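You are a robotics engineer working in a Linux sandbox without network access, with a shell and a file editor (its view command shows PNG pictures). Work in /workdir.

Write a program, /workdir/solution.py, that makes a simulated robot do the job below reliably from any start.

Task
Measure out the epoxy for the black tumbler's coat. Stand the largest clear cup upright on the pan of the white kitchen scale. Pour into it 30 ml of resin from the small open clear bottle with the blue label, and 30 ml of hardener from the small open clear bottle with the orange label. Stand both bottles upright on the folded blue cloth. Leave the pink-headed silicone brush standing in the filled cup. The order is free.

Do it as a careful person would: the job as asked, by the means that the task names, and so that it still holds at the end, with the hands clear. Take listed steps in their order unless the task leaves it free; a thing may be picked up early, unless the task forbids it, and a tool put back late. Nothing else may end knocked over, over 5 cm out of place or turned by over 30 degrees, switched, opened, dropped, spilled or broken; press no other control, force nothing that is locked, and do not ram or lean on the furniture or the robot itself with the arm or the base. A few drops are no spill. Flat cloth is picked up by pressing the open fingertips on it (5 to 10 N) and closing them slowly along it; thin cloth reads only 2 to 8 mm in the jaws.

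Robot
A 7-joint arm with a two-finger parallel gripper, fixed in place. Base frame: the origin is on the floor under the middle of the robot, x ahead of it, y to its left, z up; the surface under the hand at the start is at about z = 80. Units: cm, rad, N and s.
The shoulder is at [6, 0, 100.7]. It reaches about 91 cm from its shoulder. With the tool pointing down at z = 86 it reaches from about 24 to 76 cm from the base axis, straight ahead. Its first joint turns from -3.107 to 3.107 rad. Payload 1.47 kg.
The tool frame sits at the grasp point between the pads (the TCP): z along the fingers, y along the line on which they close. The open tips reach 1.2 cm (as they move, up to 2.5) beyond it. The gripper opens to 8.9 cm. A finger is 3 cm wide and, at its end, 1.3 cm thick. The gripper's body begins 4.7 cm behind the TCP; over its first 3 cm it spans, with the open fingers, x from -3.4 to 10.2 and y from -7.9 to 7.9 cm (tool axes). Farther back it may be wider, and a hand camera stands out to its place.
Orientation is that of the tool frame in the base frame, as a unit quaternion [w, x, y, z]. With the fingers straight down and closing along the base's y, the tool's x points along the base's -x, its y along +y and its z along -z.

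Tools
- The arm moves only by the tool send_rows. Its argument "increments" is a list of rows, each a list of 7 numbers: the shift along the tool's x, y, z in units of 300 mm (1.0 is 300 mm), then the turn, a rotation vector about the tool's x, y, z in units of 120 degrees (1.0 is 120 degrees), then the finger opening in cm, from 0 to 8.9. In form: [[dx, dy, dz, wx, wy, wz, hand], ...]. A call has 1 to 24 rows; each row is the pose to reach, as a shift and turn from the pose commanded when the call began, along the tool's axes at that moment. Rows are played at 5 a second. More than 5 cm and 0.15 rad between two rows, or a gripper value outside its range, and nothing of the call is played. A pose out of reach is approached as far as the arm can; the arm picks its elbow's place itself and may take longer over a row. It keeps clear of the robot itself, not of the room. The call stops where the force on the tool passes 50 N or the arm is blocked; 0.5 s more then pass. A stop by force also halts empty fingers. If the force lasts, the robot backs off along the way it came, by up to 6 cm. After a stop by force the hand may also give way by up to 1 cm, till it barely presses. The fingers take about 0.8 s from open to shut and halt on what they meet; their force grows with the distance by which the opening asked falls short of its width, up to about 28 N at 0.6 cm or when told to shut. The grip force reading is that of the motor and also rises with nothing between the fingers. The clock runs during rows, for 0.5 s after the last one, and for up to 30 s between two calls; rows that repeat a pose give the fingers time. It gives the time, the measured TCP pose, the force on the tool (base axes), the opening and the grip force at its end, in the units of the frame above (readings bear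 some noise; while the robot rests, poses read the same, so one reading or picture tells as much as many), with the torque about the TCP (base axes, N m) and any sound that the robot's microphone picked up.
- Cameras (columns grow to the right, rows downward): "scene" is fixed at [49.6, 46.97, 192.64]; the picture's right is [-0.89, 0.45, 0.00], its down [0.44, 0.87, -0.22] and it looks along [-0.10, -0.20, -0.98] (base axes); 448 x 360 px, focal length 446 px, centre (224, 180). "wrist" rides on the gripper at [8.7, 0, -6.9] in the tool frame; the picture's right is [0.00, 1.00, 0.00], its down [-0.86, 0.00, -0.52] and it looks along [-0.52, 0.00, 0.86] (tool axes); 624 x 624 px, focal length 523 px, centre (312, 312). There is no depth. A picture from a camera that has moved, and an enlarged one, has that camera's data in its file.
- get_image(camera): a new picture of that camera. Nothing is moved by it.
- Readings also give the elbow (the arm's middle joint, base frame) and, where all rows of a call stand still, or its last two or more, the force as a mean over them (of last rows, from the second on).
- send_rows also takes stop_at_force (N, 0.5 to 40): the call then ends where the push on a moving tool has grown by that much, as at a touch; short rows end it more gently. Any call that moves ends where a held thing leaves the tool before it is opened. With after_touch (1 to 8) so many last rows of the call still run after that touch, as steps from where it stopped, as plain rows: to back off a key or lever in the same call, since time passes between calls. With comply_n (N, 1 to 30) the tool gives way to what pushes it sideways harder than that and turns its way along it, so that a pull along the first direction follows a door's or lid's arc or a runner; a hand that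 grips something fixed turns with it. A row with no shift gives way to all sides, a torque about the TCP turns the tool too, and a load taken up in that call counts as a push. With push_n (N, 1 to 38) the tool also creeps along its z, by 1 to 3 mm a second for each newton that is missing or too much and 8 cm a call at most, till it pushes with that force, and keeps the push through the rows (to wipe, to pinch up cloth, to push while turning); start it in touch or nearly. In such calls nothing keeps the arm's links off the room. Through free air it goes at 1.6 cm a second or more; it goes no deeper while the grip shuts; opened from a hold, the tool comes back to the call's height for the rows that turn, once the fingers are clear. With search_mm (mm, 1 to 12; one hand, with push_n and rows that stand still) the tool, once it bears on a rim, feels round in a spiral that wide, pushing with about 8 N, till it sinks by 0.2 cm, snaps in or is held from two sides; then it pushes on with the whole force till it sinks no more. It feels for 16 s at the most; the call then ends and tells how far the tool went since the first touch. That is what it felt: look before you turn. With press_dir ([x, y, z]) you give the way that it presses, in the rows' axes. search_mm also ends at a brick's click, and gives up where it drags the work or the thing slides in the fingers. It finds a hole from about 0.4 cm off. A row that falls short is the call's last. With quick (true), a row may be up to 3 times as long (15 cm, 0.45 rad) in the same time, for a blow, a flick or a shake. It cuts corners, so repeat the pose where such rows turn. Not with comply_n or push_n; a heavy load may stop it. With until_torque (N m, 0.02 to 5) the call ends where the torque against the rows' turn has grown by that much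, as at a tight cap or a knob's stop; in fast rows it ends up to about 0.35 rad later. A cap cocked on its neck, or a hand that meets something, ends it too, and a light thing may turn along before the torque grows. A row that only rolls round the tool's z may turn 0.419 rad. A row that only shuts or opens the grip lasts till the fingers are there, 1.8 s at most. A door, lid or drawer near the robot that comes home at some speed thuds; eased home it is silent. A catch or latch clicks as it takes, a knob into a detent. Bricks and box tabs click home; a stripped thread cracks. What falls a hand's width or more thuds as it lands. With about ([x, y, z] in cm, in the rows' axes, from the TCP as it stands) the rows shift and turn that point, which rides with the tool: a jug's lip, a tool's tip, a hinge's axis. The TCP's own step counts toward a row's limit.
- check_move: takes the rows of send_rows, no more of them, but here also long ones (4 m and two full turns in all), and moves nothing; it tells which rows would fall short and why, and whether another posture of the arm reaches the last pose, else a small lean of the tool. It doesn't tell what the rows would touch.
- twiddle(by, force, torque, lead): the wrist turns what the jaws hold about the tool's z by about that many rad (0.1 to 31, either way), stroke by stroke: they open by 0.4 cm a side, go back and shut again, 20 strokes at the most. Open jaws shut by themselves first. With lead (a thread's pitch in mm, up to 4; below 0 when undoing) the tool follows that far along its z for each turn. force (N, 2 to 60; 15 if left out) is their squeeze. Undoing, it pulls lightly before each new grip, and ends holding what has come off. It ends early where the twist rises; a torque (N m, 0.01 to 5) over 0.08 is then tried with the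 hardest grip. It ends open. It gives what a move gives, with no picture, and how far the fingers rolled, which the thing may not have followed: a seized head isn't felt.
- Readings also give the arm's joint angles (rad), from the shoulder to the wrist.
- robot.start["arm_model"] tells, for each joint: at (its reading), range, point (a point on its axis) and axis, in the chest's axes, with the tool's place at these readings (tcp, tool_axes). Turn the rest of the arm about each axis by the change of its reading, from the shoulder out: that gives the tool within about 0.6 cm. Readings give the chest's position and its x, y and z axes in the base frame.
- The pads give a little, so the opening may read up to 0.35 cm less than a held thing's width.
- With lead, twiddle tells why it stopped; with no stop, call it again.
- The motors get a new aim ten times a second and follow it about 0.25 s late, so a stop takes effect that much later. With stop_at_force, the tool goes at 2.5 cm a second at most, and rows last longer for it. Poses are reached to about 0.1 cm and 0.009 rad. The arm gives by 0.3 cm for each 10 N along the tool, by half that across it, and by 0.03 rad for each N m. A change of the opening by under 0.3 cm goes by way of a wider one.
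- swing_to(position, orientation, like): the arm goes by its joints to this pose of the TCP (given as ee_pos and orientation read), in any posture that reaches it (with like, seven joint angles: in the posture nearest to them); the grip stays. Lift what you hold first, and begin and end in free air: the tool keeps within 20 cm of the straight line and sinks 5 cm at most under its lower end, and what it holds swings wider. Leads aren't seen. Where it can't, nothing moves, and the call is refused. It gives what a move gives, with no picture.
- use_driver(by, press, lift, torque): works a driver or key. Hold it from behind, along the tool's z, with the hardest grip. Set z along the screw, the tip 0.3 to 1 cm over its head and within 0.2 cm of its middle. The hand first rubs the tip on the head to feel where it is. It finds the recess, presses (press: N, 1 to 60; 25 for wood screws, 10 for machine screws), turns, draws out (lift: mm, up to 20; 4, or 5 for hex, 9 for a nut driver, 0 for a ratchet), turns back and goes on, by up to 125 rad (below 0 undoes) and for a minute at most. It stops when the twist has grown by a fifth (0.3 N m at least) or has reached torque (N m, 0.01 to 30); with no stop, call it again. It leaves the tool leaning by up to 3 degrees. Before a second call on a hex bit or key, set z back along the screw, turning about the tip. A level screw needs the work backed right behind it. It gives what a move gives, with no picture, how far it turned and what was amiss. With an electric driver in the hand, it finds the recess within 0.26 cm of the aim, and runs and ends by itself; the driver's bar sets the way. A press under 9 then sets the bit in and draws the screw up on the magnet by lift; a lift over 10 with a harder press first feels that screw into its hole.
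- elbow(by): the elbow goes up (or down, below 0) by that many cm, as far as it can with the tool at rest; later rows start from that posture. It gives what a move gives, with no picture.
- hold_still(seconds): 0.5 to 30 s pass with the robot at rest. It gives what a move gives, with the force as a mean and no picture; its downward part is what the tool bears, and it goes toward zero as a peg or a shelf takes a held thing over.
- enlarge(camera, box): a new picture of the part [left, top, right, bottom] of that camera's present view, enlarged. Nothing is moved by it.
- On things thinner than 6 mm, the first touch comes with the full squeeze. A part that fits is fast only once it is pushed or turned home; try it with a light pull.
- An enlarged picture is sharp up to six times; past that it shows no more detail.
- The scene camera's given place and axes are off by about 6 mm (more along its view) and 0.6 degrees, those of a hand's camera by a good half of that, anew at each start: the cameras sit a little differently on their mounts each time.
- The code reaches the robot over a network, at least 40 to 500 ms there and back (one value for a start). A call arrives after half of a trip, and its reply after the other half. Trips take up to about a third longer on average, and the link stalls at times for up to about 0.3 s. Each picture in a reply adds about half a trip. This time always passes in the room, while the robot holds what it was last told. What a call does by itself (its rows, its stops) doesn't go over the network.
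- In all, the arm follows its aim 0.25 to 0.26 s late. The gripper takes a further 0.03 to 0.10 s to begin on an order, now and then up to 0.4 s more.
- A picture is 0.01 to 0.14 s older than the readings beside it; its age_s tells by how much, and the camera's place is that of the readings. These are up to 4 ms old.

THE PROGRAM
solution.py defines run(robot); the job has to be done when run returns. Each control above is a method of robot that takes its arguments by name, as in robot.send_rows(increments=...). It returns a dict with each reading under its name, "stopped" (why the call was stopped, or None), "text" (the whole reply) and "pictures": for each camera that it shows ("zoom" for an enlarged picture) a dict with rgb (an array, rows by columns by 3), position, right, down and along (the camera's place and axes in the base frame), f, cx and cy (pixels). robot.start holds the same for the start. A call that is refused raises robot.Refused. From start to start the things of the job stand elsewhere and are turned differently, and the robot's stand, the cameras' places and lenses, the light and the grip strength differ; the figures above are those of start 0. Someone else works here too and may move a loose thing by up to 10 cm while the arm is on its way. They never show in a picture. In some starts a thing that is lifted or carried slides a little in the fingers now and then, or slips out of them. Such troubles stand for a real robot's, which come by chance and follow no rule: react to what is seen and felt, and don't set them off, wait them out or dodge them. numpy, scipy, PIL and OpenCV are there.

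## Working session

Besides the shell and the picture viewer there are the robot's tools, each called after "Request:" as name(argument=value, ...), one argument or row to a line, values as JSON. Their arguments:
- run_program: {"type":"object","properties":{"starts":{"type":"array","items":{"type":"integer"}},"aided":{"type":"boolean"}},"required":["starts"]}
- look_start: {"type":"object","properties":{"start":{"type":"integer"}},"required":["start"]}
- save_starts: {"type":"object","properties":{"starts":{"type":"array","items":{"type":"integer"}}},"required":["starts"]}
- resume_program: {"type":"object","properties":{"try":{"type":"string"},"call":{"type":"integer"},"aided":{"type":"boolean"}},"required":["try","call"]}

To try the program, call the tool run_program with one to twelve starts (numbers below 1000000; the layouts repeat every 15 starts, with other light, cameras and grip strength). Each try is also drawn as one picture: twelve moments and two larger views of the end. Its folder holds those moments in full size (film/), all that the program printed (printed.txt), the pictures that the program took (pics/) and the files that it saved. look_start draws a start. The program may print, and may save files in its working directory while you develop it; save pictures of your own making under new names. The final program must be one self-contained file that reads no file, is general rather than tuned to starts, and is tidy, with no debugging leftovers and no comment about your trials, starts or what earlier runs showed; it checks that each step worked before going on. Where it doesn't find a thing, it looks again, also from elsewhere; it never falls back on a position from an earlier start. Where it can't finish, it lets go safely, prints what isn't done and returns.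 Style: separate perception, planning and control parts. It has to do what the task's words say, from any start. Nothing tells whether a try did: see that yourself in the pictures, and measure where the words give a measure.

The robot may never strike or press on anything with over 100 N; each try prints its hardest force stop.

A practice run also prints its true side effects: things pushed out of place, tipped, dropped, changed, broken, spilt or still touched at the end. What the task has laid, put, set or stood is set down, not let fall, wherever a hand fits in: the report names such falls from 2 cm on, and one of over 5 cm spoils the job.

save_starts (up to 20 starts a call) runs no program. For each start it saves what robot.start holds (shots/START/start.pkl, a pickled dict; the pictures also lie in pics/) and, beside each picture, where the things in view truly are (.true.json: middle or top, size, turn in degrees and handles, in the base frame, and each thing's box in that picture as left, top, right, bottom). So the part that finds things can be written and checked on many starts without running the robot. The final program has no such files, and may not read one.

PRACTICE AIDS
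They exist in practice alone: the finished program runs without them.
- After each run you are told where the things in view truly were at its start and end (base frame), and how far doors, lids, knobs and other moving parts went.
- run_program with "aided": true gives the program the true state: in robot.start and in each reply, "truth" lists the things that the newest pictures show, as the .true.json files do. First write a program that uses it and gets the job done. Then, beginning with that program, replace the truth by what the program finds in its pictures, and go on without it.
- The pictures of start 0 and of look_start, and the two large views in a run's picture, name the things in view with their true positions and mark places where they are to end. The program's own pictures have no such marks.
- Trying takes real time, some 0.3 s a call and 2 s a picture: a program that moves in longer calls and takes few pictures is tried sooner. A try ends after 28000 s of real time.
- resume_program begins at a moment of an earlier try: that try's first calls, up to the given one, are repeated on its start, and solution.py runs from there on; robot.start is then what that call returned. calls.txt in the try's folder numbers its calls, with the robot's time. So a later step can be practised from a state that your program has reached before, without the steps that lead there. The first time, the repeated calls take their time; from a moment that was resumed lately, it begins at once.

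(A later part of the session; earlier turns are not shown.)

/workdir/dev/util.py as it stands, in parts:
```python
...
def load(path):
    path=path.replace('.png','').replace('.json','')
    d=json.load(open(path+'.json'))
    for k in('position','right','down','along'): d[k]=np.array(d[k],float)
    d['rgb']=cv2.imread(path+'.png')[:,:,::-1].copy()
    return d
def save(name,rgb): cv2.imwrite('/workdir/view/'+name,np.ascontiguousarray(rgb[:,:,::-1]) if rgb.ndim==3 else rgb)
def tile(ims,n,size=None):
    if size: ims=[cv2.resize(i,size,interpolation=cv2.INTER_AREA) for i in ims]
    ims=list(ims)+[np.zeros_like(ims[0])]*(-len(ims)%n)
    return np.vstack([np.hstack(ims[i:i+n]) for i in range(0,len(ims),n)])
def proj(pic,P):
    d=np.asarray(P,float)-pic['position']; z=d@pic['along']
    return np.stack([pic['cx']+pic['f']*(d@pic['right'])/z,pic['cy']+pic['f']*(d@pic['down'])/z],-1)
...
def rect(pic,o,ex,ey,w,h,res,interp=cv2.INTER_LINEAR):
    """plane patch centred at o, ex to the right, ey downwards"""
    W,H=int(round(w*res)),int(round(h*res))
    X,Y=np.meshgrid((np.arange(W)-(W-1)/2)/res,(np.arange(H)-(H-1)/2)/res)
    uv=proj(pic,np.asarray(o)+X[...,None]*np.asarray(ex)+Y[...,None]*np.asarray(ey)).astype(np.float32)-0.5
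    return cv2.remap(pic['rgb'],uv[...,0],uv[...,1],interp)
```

```bash
cd /workdir; ls; ls dev runs; cat dev/util.py; cat dev/lib0.py; cat dev/kin.py; cat dev/sheet.py
```

```text
dev
pics
runs
shots
solution.py
start0
view
dev:
e1.py
e2.py
e3.py
e4.py
e5.py
e6.py
e7.py
inks.pkl
kin.py
lib0.py
sheet.py
t1.py
t2.py
t3.py
t4.py
util.py

runs:
002_start1
003_start0
004_start0
005_start0
006_start0
007_start2
007_start4
008_start0
009_start0
010_start1
010_start11
010_start12
010_start13
010_start3
010_start4
010_start5
010_start6
010_start7
010_start8
import json, cv2, numpy as np, pickle, glob, os
def load(path):
    path=path.replace('.png','').replace('.json','')
    d=json.load(open(path+'.json'))
    for k in('position','right','down','along'): d[k]=np.array(d[k],float)
    d['rgb']=cv2.imread(path+'.png')[:,:,::-1].copy()
    return d
def save(name,rgb): cv2.imwrite('/workdir/view/'+name,np.ascontiguousarray(rgb[:,:,::-1]) if rgb.ndim==3 else rgb)
def tile(ims,n,size=None):
    if size: ims=[cv2.resize(i,size,interpolation=cv2.INTER_AREA) for i in ims]
    ims=list(ims)+[np.zeros_like(ims[0])]*(-len(ims)%n)
    return np.vstack([np.hstack(ims[i:i+n]) for i in range(0,len(ims),n)])
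def proj(pic,P):
    d=np.asarray(P,float)-pic['position']; z=d@pic['along']
    return np.stack([pic['cx']+pic['f']*(d@pic['right'])/z,pic['cy']+pic['f']*(d@pic['down'])/z],-1)
def back(pic,u,v,z):
    d=pic['along']+pic['right']*(u-pic['cx'])/pic['f']+pic['down']*(v-pic['cy'])/pic['f']
    return pic['position']+d*(z-pic['position'][2])/d[2]
def rect(pic,o,ex,ey,w,h,res,interp=cv2.INTER_LINEAR):
    """plane patch centred at o, ex to the right, ey downwards"""
    W,H=int(round(w*res)),int(round(h*res))
    X,Y=np.meshgrid((np.arange(W)-(W-1)/2)/res,(np.arange(H)-(H-1)/2)/res)
    uv=proj(pic,np.asarray(o)+X[...,None]*np.asarray(ex)+Y[...,None]*np.asarray(ey)).astype(np.float32)-0.5
    return cv2.remap(pic['rgb'],uv[...,0],uv[...,1],interp)
import numpy as np, cv2, json
from scipy.spatial.transform import Rotation as Rot

def unit(v):
    v=np.asarray(v,float); return v/np.linalg.norm(v)
def q2R(q): return Rot.from_quat([q[1],q[2],q[3],q[0]]).as_matrix()
def R2q(R):
    x,y,z,w=Rot.from_matrix(R).as_quat(); return [float(w),float(x),float(y),float(z)]
def rotv(v): return Rot.from_rotvec(v).as_matrix()
def side_R(yaw,pitch):
    """tool z points to heading yaw and pitch below the horizon; camera on the upper side"""
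    c,s=np.cos(yaw),np.sin(yaw)
    z=np.array([c*np.cos(pitch),s*np.cos(pitch),-np.sin(pitch)])
    x=np.array([c*np.sin(pitch),s*np.sin(pitch),np.cos(pitch)])
    return np.column_stack([x,np.cross(z,x),z])
class Arm:
    def __init__(s,robot):
        s.r=robot; s.last=robot.start; s.sync(); s.hand=8.9
    def sync(s):
        s.p=np.array(s.last['ee_pos'],float); s.R=q2R(s.last['orientation'])
    def rows(s,poses,hand=None,**kw):
        if hand is not None: s.hand=hand
        for i in range(0,len(poses),24):
            ch=poses[i:i+24]
            rows=[[*(s.R.T@(p-s.p)/30),*(Rot.from_matrix(s.R.T@R).as_rotvec()/np.radians(120)),s.hand] for p,R in ch]
            s.last=s.r.send_rows(increments=[[float(v) for v in r] for r in rows],**kw)
            if s.last['stopped']:
                print('STOPPED',s.last['stopped']); s.sync(); return False
            s.p,s.R=ch[-1]
        e=np.linalg.norm(np.array(s.last['ee_pos'])-s.p); a=Rot.from_matrix(s.R.T@q2R(s.last['orientation'])).magnitude()
        if e>0.4 or a>0.03: print('ERR',e,a,s.last['text'])
        return True
    def line(s,p,R,step=4.0,ang=0.13,p0=None,R0=None):
        p0=s.p if p0 is None else p0; R0=s.R if R0 is None else R0
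        p=np.array(p,float); rv=Rot.from_matrix(R0.T@R).as_rotvec()
        n=int(max(1,np.ceil(np.linalg.norm(p-p0)/step),np.ceil(np.linalg.norm(rv)/ang)))
        return [(p0+(p-p0)*k/n,R0@rotv(rv*k/n)) for k in range(1,n+1)]
    def go(s,p,R=None,hand=None,step=4.0,ang=0.13,**kw):
        return s.rows(s.line(p,s.R if R is None else R,step,ang),hand,**kw)
    def grip(s,w,n=2): return s.rows([(s.p,s.R)]*n,w)
    def swing(s,p,R,like=None):
        kw={} if like is None else {'like':[float(v) for v in like]}
        s.last=s.r.swing_to(position=[float(v) for v in p],orientation=R2q(R),**kw); s.sync()
        if s.last['stopped']: print('swing stopped',s.last['stopped'])
def truth(rep,name):
    t=rep['truth']
    if isinstance(t,dict): t=t.get('things',t)
    for x in t:
        if x['name']==name: return x
def project(pic,P):
    d=np.asarray(P,float)-pic['position']; z=d@pic['along']
    return np.stack([pic['cx']+pic['f']*(d@pic['right'])/z,pic['cy']+pic['f']*(d@pic['down'])/z],-1)
np.set_printoptions(precision=2,suppress=True,linewidth=150)
def st(a,tag=''):
    l=a.last; print(tag,'t',l['time_s'],'p',l['ee_pos'],'err',np.array(l['ee_pos'])-a.p,'open',l['opening'],'gf',l['grip_force'],'F',l['wrist_force'],'q',l['joint angles'],l['stopped'] or '', l.get('sound',''))
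def az(p): return np.arctan2(p[1],p[0]-6)
def yawgo(a,p,yaw,pitch):
    return a.go(p,side_R(yaw,pitch))
D=np.radians
def cup_to_scale(robot,a):
    cup=np.array(truth(robot.start,'large mixing cup')['centre']); pan=np.array(truth(robot.start,'kitchen scale pan')['top'])
    yaw=az(cup)
    R=side_R(yaw,D(65)); u=R[:,1]   # y: to the right of heading
    hd=np.array([np.cos(yaw),np.sin(yaw),0]); Rt=rotv(hd*D(5))@R
    if Rt[:,2]@u>0: Rt=rotv(-hd*D(5))@R
    g=cup+u*3.9-hd*0.5; g[2]=88.6
    a.swing([g[0],g[1],108],Rt,like=[yaw,0.3,0,1.5,0,1.3,0]); st(a,'above')
    a.go(g+[0,0,6],hand=4.0); st(a); robot.get_image(camera='wrist')
    a.go(g,step=1.5); st(a)
    a.grip(0.0); st(a,'grip'); robot.get_image(camera='wrist')
    a.go(g+[0,0,17],step=2); st(a,'lift'); r=robot.get_image(camera='wrist'); print(truth(r,'large mixing cup'))
    t=pan+u*3.9-hd*0.5; t[2]=88.6+1.8
    a.go(t+[0,0,15]); a.go(t+[0,0,1],step=2.5); st(a)
    a.go(t-[0,0,0.7],step=0.3,stop_at_force=3); st(a,'down')
    a.grip(4.0); a.go(a.p+[0,0,10]); st(a); r=robot.get_image(camera='wrist'); print(truth(r,'large mixing cup'))
    return pan
import numpy as np
from scipy.spatial.transform import Rotation as Rot
class Kin:
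    def __init__(s,start):
        m=start['arm_model']; A=np.array(start['chest axes'],float).T; o=np.array(start['chest position'],float)
        s.at=np.array(m['at']); s.rng=np.array(m['range'])
        s.pt=np.array(m['point'])@A.T+o; s.ax=np.array(m['axis'])@A.T; s.ax/=np.linalg.norm(s.ax,axis=1)[:,None]
        s.tcp=A@np.array(m['tcp'])+o; s.Rt=A@np.array(m['tool_axes']).T
        s.K=[np.array([[0,-a[2],a[1]],[a[2],0,-a[0]],[-a[1],a[0],0]]) for a in s.ax]
    def fk(s,q):
        R=np.eye(3); t=np.zeros(3); P=[];Ax=[]
        for i in range(7):
            P.append(R@s.pt[i]+t); Ax.append(R@s.ax[i])
            d=q[i]-s.at[i]; Ri=np.eye(3)+np.sin(d)*s.K[i]+(1-np.cos(d))*s.K[i]@s.K[i]
            t=t+R@(s.pt[i]-Ri@s.pt[i]); R=R@Ri
        return R@s.tcp+t,R@s.Rt,np.array(P),np.array(Ax)
    def ik(s,p,R,q,n=60,w=0.3):
        q=np.array(q,float)
        for i in range(n):
            pp,RR,P,Ax=s.fk(q)
            e=np.r_[(p-pp)/30,Rot.from_matrix(R@RR.T).as_rotvec()]
            J=np.vstack([np.cross(Ax,pp-P).T/30,Ax.T])
            Ji=J.T@np.linalg.inv(J@J.T+1e-3*np.eye(6))
            g=np.zeros(7); g[2]=-w*q[2]
            dq=Ji@e+(np.eye(7)-Ji@J)@g*(i<n-8)
            dq*=min(1,0.4/max(abs(dq).max(),1e-9))
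            q=np.clip(q+dq,s.rng[:,0],s.rng[:,1])
        return q,np.linalg.norm(e)
import sys; sys.path.insert(0,'/workdir/dev')
from util import *
run,cam,n,sz=sys.argv[1],sys.argv[2],int(sys.argv[3]),int(sys.argv[4])
fs=sorted(glob.glob(f'/workdir/runs/{run}*/pics/*_{cam}.png'))
if len(sys.argv)>5:
    a=sys.argv[5]
    fs=eval('fs['+a+']') if ':' in a else [f for f in fs if int(os.path.basename(f).split('_')[0]) in map(int,a.split(','))]
ims=[]
for f in fs:
    im=cv2.imread(f)[:,:,::-1]; im=cv2.resize(im,(sz,sz*im.shape[0]//im.shape[1]),interpolation=cv2.INTER_AREA).copy()
    cv2.putText(im,os.path.basename(f)[:3],(4,18),0,0.6,(255,255,0),2); ims.append(im)
save('a.png',tile(ims,n))
```

View /workdir/start0/pics/000_scene.png

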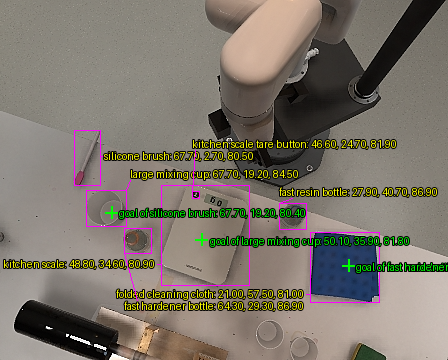

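```bash
cd /workdir; cat dev/e7.py; echo ------; cat dev/e6.py; echo -----; cat dev/e5.py; ls runs/010_start1 runs/010_start1/pics; python3 dev/sheet.py 010_start1/../010_start[1345] wrist 5 380; python3 - <<'E'
import json
print(json.load(open('/workdir/shots/1/pics/000_scene.true.json')))
E
```

```text
def run(robot):
    a=Arm(robot)
    s=robot.start['pictures']['scene']; c=s['position']+s['along']*(80-s['position'][2])/s['along'][2]; print('scene aim',c,np.degrees(az(c)))
    for i,A in enumerate((80,55,30,5)):
        p=np.array([6+50*np.cos(D(A)),50*np.sin(D(A)),118]); R=side_R(D(A),D(59))
        if i==0: a.swing(p,R,like=[D(A),0,0,1.5,0,1.2,0])
        else: a.go(p,R)
        robot.get_image(camera='wrist')
    st(a)
    b=np.array(truth(a.last,'silicone brush')['centre'])
    R=side_R(D(45),D(59)); p=b+[0,0,16]-np.array([.7,.7,0])*4; a.go(p,R); robot.get_image(camera='wrist')
------
def look(robot,a,c,yaw,n=125,dist=13,z=89.5):
    R=side_R(D(yaw),D(8)); p=np.array(c)-R[:,2]*dist; p[2]=z
    a.go([p[0],p[1],105],R);a.go(p); st(a,'look')
    pic=robot.get_image(camera='wrist')['pictures']['wrist']
    u,v=np.clip(project(pic,c),n,624-n)
    robot.enlarge(camera='wrist',box=[int(u-n),int(v-n),int(u+n),int(v+n)])
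    a.go([p[0],p[1],105])
def run(robot):
    a=Arm(robot)
    pan=np.array([50.1,35.9,81.8]); P=D(30)
    robot.get_image(camera='wrist')
    a.go([a.p[0],a.p[1],106])
    look(robot,a,pan+[0,0,3.5],0)
    b=np.array([64.3,29.3,87.5]); yaw=az(b)+D(50); R=side_R(yaw,P)
    pre=b-R[:,2]*9
    a.go([pre[0],pre[1],106],side_R(az(b),D(70))); a.go(pre+[0,0,10],R); a.go(pre); robot.get_image(camera='wrist'); a.go(b,step=1.5); a.grip(0); st(a,'grip')
    a.go(b+[0,0,13],step=1.5)
    lipT=side_R(0,P).T@np.array([1.17,0,6.3])
    h=D(45)+D(32); hd=np.array([np.cos(h),np.sin(h),0])
    def pose(th):
        Rr=side_R(h,P+D(th)); z=np.interp(th,[0,30,50,65,78,90],[106,104,98.5,95.5,93.8,93.4])
        lip=pan-hd*1.5; lip[2]=z
        return lip-Rr@lipT,Rr
    a.go(*pose(0),step=2.5); st(a,'over')
    a.rows([pose(t) for t in np.arange(3,78,3)]); robot.get_image(camera='wrist')
    for th in (86,88,90,92,94,96,98,100,102):
        a.rows([pose(t) for t in (th-6,th-4,th-2)]+[pose(th)]*11+[pose(th-4)]+[pose(th-9)]*9)
        r=robot.get_image(camera='wrist'); print(th,a.last['time_s'])
    a.rows([pose(t) for t in np.arange(90,-1,-3.)]); st(a,'up')
    a.go(b+[0,0,13],R); a.go(b+[0,0,1]); a.go(b-[0,0,1],step=.3,stop_at_force=3); a.grip(8.9); a.go(pre); robot.get_image(camera='wrist'); a.go(pre+[0,0,14])
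    a.go([38,30,106],side_R(az(pan),D(70)))
    look(robot,a,pan+[0,0,3.5],0)
-----
def run(robot):
    a=Arm(robot); a.hand=0
    pan=np.array([50.1,35.9,81.8]); P=D(30); R=side_R(0,P)
    lipT=R.T@np.array([1.17,0,6.3])
    h=D(45)-D(32); hd=np.array([np.cos(h),np.sin(h),0])
    def pose(th):
        Rr=side_R(h,P+D(th)); z=np.interp(th,[0,30,50,65,78,90],[106,104,98.5,95.5,93.8,93.4])
        lip=pan-hd*1.5; lip[2]=z
        return lip-Rr@lipT,Rr
    a.p,a.R=pose(84)
    a.rows([pose(80),pose(77)])
    for th in (85,86,87,88,88,88,89,89,90,90,91,91,92,93,94,95,96,97,98,99,100,101,102):
        a.rows([pose(t) for t in (th-6,th-4,th-2)]+[pose(th)]*6+[pose(th-4)]+[pose(th-9)]*9)
        r=robot.get_image(camera='wrist'); print(th,a.last['time_s'])
    a.rows([pose(t) for t in np.arange(90,-1,-3.)]); st(a,'up')
    cl=np.array([21,57.5,82+7.5])
    R=side_R(az(cl)-D(55),P)
    a.go([cl[0],cl[1],100],R); a.go(cl+[0,0,1]); a.go(cl-[0,0,1.5],step=.3,stop_at_force=3); st(a,'cloth')
    a.grip(8.9); a.go(a.p-R[:,2]*10); r=robot.get_image(camera='wrist'); print(truth(r,'fast resin bottle'))
    a.go(a.p+[0,0,12])
    for yaw in (-35,-10):
        R=side_R(D(yaw),D(0)); 
        p=pan+[0,0,7]-R[:,2]*11
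        a.go(p+[0,0,14],R);a.go(p); st(a)
        pic=robot.get_image(camera='wrist')['pictures']['wrist']
        u,v=project(pic,pan+[0,0,4])
        robot.enlarge(camera='wrist',box=[int(u-125),int(v-125),int(u+125),int(v+125)])
        a.go(p+[0,0,14])
runs/010_start1:
calls.txt
film
film.png
pics
printed.txt
solution.py

runs/010_start1/pics:
000_scene.json
000_scene.png
000_wrist.json
000_wrist.png
002_wrist.json
002_wrist.png
005_wrist.json
005_wrist.png
007_wrist.json
007_wrist.png
009_wrist.json
009_wrist.png
012_wrist.json
012_wrist.png
{'time_s': 0.0, 'things': [{'name': 'large mixing cup', 'centre': [70.4, 16.4, 84.5], 'size': [8.4, 8.2, 9.0], 'yaw': -97.0, 'tilt': 0, 'foot_top_z': [80.0, 89.0], 'box': [187, 272, 223, 310]}, {'name': 'kitchen scale pan', 'top': [46.5, 32.4, 81.8], 'size': [14.6, 14.0], 'yaw': -45.0}, {'name': 'fast resin bottle', 'centre': [28.5, 35.9, 86.9], 'size': [5.2, 5.2, 13.8], 'yaw': -128.0, 'tilt': 0, 'foot_top_z': [80.0, 93.8], 'box': [257, 112, 279, 143]}, {'name': 'folded cleaning cloth', 'centre': [18.0, 56.1, 81.0], 'size': [16.1, 16.8, 2.0], 'yaw': -158.0, 'tilt': 0, 'foot_top_z': [79.9, 82.1], 'box': [295, 64, 367, 130]}, {'name': 'fast hardener bottle', 'centre': [56.5, 12.2, 86.9], 'size': [5.2, 5.2, 13.8], 'yaw': -133.0, 'tilt': 0, 'foot_top_z': [80.0, 93.8], 'box': [175, 223, 198, 247]}, {'name': 'silicone brush', 'centre': [64.1, -0.8, 80.5], 'size': [1.9, 1.1, 15.5], 'yaw': -45.0, 'tilt': 90, 'foot_top_z': [79.8, 81.2], 'box': [118, 249, 163, 292]}, {'name': 'big cup', 'top': [70.4, 16.4, 80.4], 'size': [4.7, 4.7], 'yaw': -97.0}, {'name': 'kitchen scale', 'centre': [45.3, 31.1, 80.9], 'size': [17.0, 22.0, 1.8], 'yaw': -45.0, 'tilt': 0, 'foot_top_z': [80.0, 81.8], 'box': [207, 147, 302, 238]}, {'name': 'kitchen scale tare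 button', 'centre': [43.1, 21.1, 81.9], 'handles': [[43.1, 21.1, 82.1]], 'moves': 'slides', 'axis': [0.0, 0.0, -1.0], 'now': -0.0, 'shut_open': [0.0, 0.2], 'box': [215, 182, 221, 189]}, {'name': 'mixing cup', 'centre': [42.1, 59.0, 83.3], 'size': [6.2, 6.0, 6.6], 'yaw': -49.0, 'tilt': 0, 'foot_top_z': [80.0, 86.6], 'box': [344, 157, 372, 183]}, {'name': 'mixing cup', 'centre': [36.8, 65.8, 83.3], 'size': [6.2, 6.0, 6.6], 'yaw': -63.0, 'tilt': 0, 'foot_top_z': [80.0, 86.6], 'box': [365, 137, 394, 163]}]}
```

View /workdir/view/a.png

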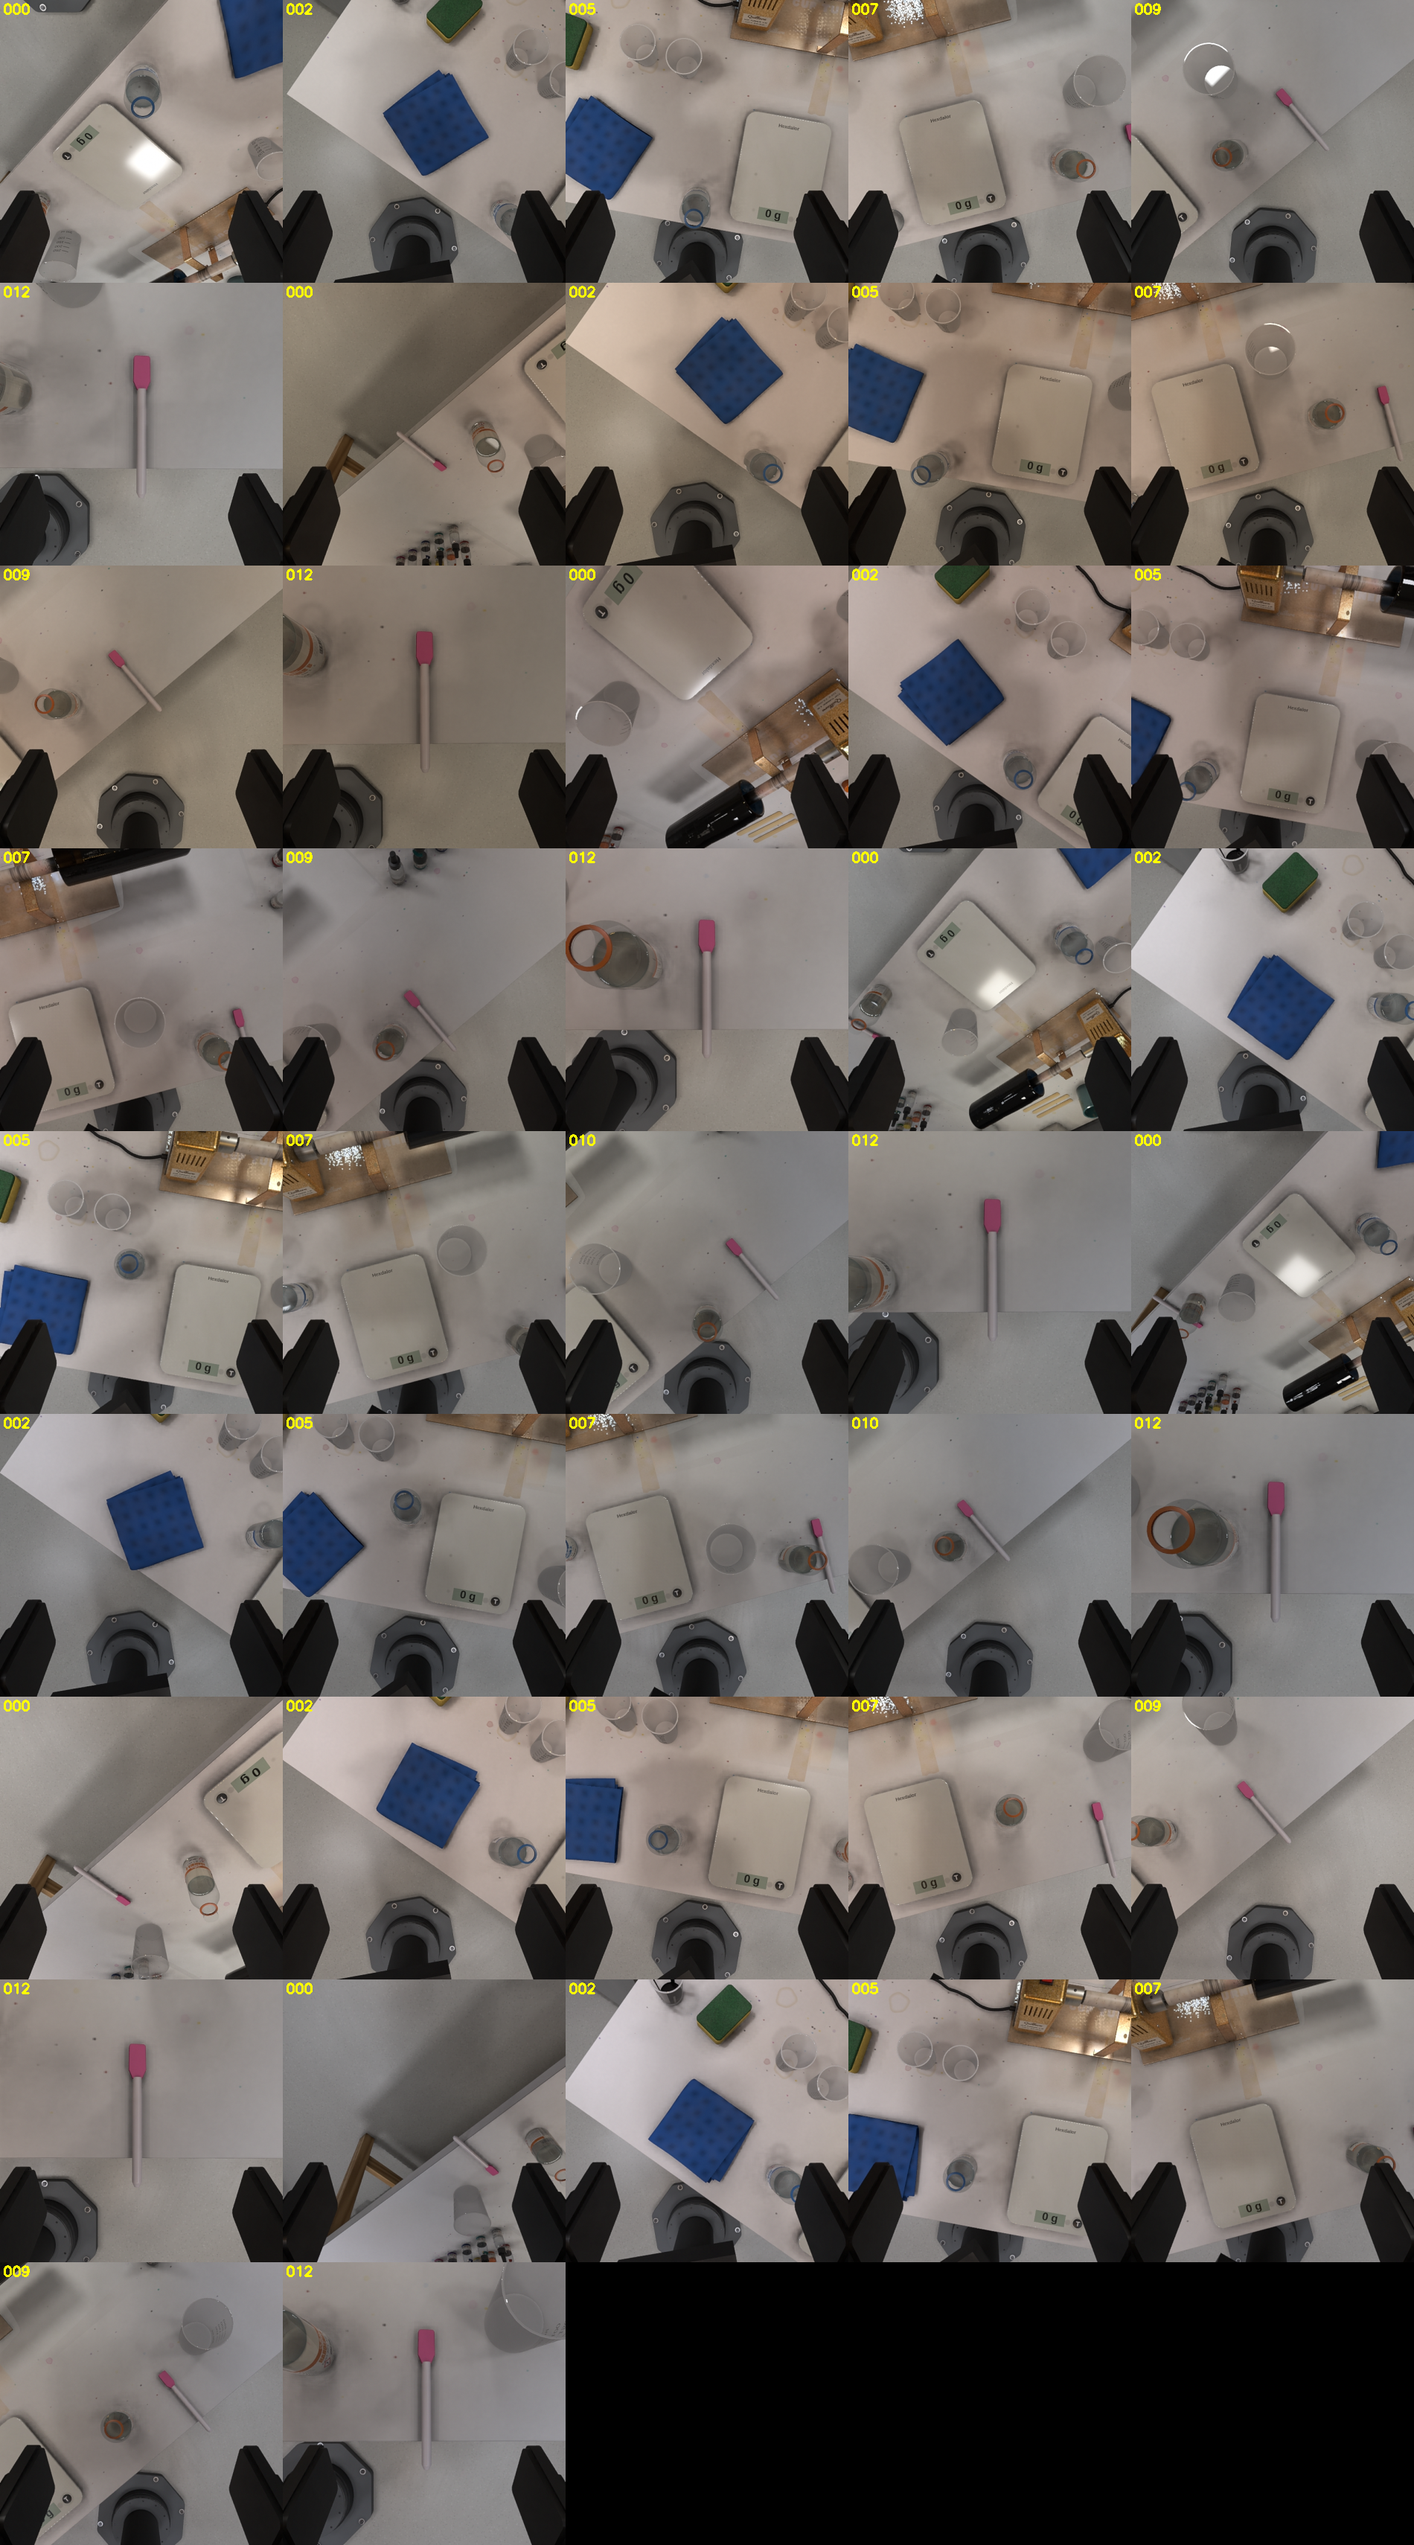

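```bash
mkdir -p /workdir/dev/src; cd /workdir; cat > dev/t5.py <<'E'
import sys; sys.path.insert(0,'/workdir/dev')
from util import *
def things(s):
    t={}
    for f in glob.glob(f'/workdir/shots/{s}/pics/*.true.json'):
        for x in json.load(open(f))['things']: t.setdefault(x['name'],x)
    return t
ims=[];prof=[];prof2=[]
for s in (1,3,4,5,6,7,8,11,12,13):
    T=things(s); c=np.array(T['large mixing cup']['centre'])
    best=None
    for f in sorted(glob.glob(f'runs/010_start{s}/pics/*_wrist.png'))[1:5]:
        p=load(f); uv=proj(p,c); d=np.linalg.norm(uv-[312,250])
        if best is None or d<best[0]: best=(d,p)
    p=best[1]
    for z in (89,80.4):
        im=rect(p,[c[0],c[1],z],[1,0,0],[0,-1,0],14,14,20).astype(float)
        g=im.mean(2); m=np.median(g); ims.append(np.clip(128+(im-m)*5,0,255).astype(np.uint8))
save('a.png',tile(ims,6))
E
python3 dev/t5.py; python3 - <<'E'
import sys; sys.path.insert(0,'/workdir/dev')
from util import *
import pickle
for s in range(15):
    st=pickle.load(open(f'/workdir/shots/{s}/start.pkl','rb'))
    print(s,st['chest position'],st['ee_pos'],st['orientation'],st['arm_model']['point'][1],st['pictures']['wrist']['f'])
print(st['arm_model'])
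E
```

```text
0 [0.01, -0.01, 100.7] [35.54, 26.13, 119.79] [0.0, 0.0, 1.0, 0.0] [6.0, 0.0, 0.0] 522.9
1 [0.01, 0.02, 100.7] [25.37, 35.59, 112.98] [0.0, 0.0, 1.0, 0.0] [6.0, 0.0, 0.0] 522.9
2 [0.01, 0.0, 100.71] [32.99, 26.87, 116.97] [0.0, 0.0, 1.0, 0.0] [6.0, 0.0, 0.0] 522.9
3 [0.0, -0.0, 100.7] [29.82, 32.05, 123.0] [0.0, 0.0, 1.0, 0.0] [6.0, 0.0, 0.0] 522.9
4 [0.01, -0.01, 100.71] [36.44, 14.34, 113.3] [0.0, 0.0, 1.0, 0.0] [6.0, 0.0, 0.0] 522.9
5 [0.0, -0.0, 100.7] [33.84, -16.18, 116.22] [0.0, 0.0, 1.0, 0.0] [6.0, 0.0, 0.0] 522.9
6 [-0.01, 0.01, 100.69] [35.76, -7.35, 115.96] [0.0, 0.0, 1.0, 0.0] [6.0, 0.0, 0.0] 522.9
7 [-0.02, 0.01, 100.71] [13.15, 44.39, 118.33] [0.0, 0.0, 1.0, 0.0] [6.0, 0.0, 0.0] 522.9
8 [-0.01, 0.0, 100.7] [16.97, 36.75, 113.28] [0.0, 0.0, 1.0, 0.0] [6.0, 0.0, 0.0] 522.9
9 [-0.01, -0.01, 100.7] [26.62, 35.29, 118.24] [0.0, 0.0, 1.0, 0.0] [6.0, 0.0, 0.0] 522.9
10 [0.01, -0.0, 100.7] [37.93, 9.88, 119.92] [0.0, 0.0, 1.0, 0.0] [6.0, 0.0, 0.0] 522.9
11 [-0.01, 0.01, 100.71] [38.57, 6.91, 117.75] [0.0, 0.0, 1.0, 0.0] [6.0, 0.0, 0.0] 522.9
12 [0.01, 0.02, 100.7] [35.21, 40.15, 112.32] [0.0, 0.0, 1.0, 0.0] [6.0, 0.0, 0.0] 522.9
13 [0.02, -0.0, 100.7] [28.41, 30.51, 122.32] [0.0, 0.0, 1.0, 0.0] [6.0, 0.0, 0.0] 522.9
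14 [0.01, 0.01, 100.71] [8.55, 40.79, 120.56] [0.0, 0.0, 1.0, 0.0] [6.0, 0.0, 0.0] 522.9
{'at': [1.49749, -0.12915, 0.00873, 1.48737, 0.00087, 1.78338, -1.63555], 'range': [[-3.05433, 3.05433], [-2.02458, 2.05949], [-3.05433, 3.05433], [-0.05236, 3.15905], [-3.05433, 3.05433], [-1.65806, 3.10669], [-3.05433, 3.05433]], 'point': [[6.0, 0.0, 0.0], [6.0, 0.0, 0.0], [5.72, -3.76, 29.06], [6.06, 1.43, 29.73], [8.1, 33.21, 44.53], [8.1, 33.21, 44.53], [8.59, 40.8, 34.84]], 'axis': [[0.0, 0.0, 1.0], [-0.9973, 0.0732, 0.0], [-0.0094, -0.1284, 0.9917], [-0.9979, 0.0645, -0.0011], [0.0628, 0.9755, 0.211], [-0.9979, 0.0643, -0.0003], [0.0003, 0.0, -1.0]], 'slides': [False, False, False, False, False, False, False], 'tcp': [8.59, 40.8, 19.86], 'tool_axes': [[-1.0, -0.0004, -0.0003], [-0.0004, 1.0, 0.0], [0.0003, 0.0, -1.0]]}
```

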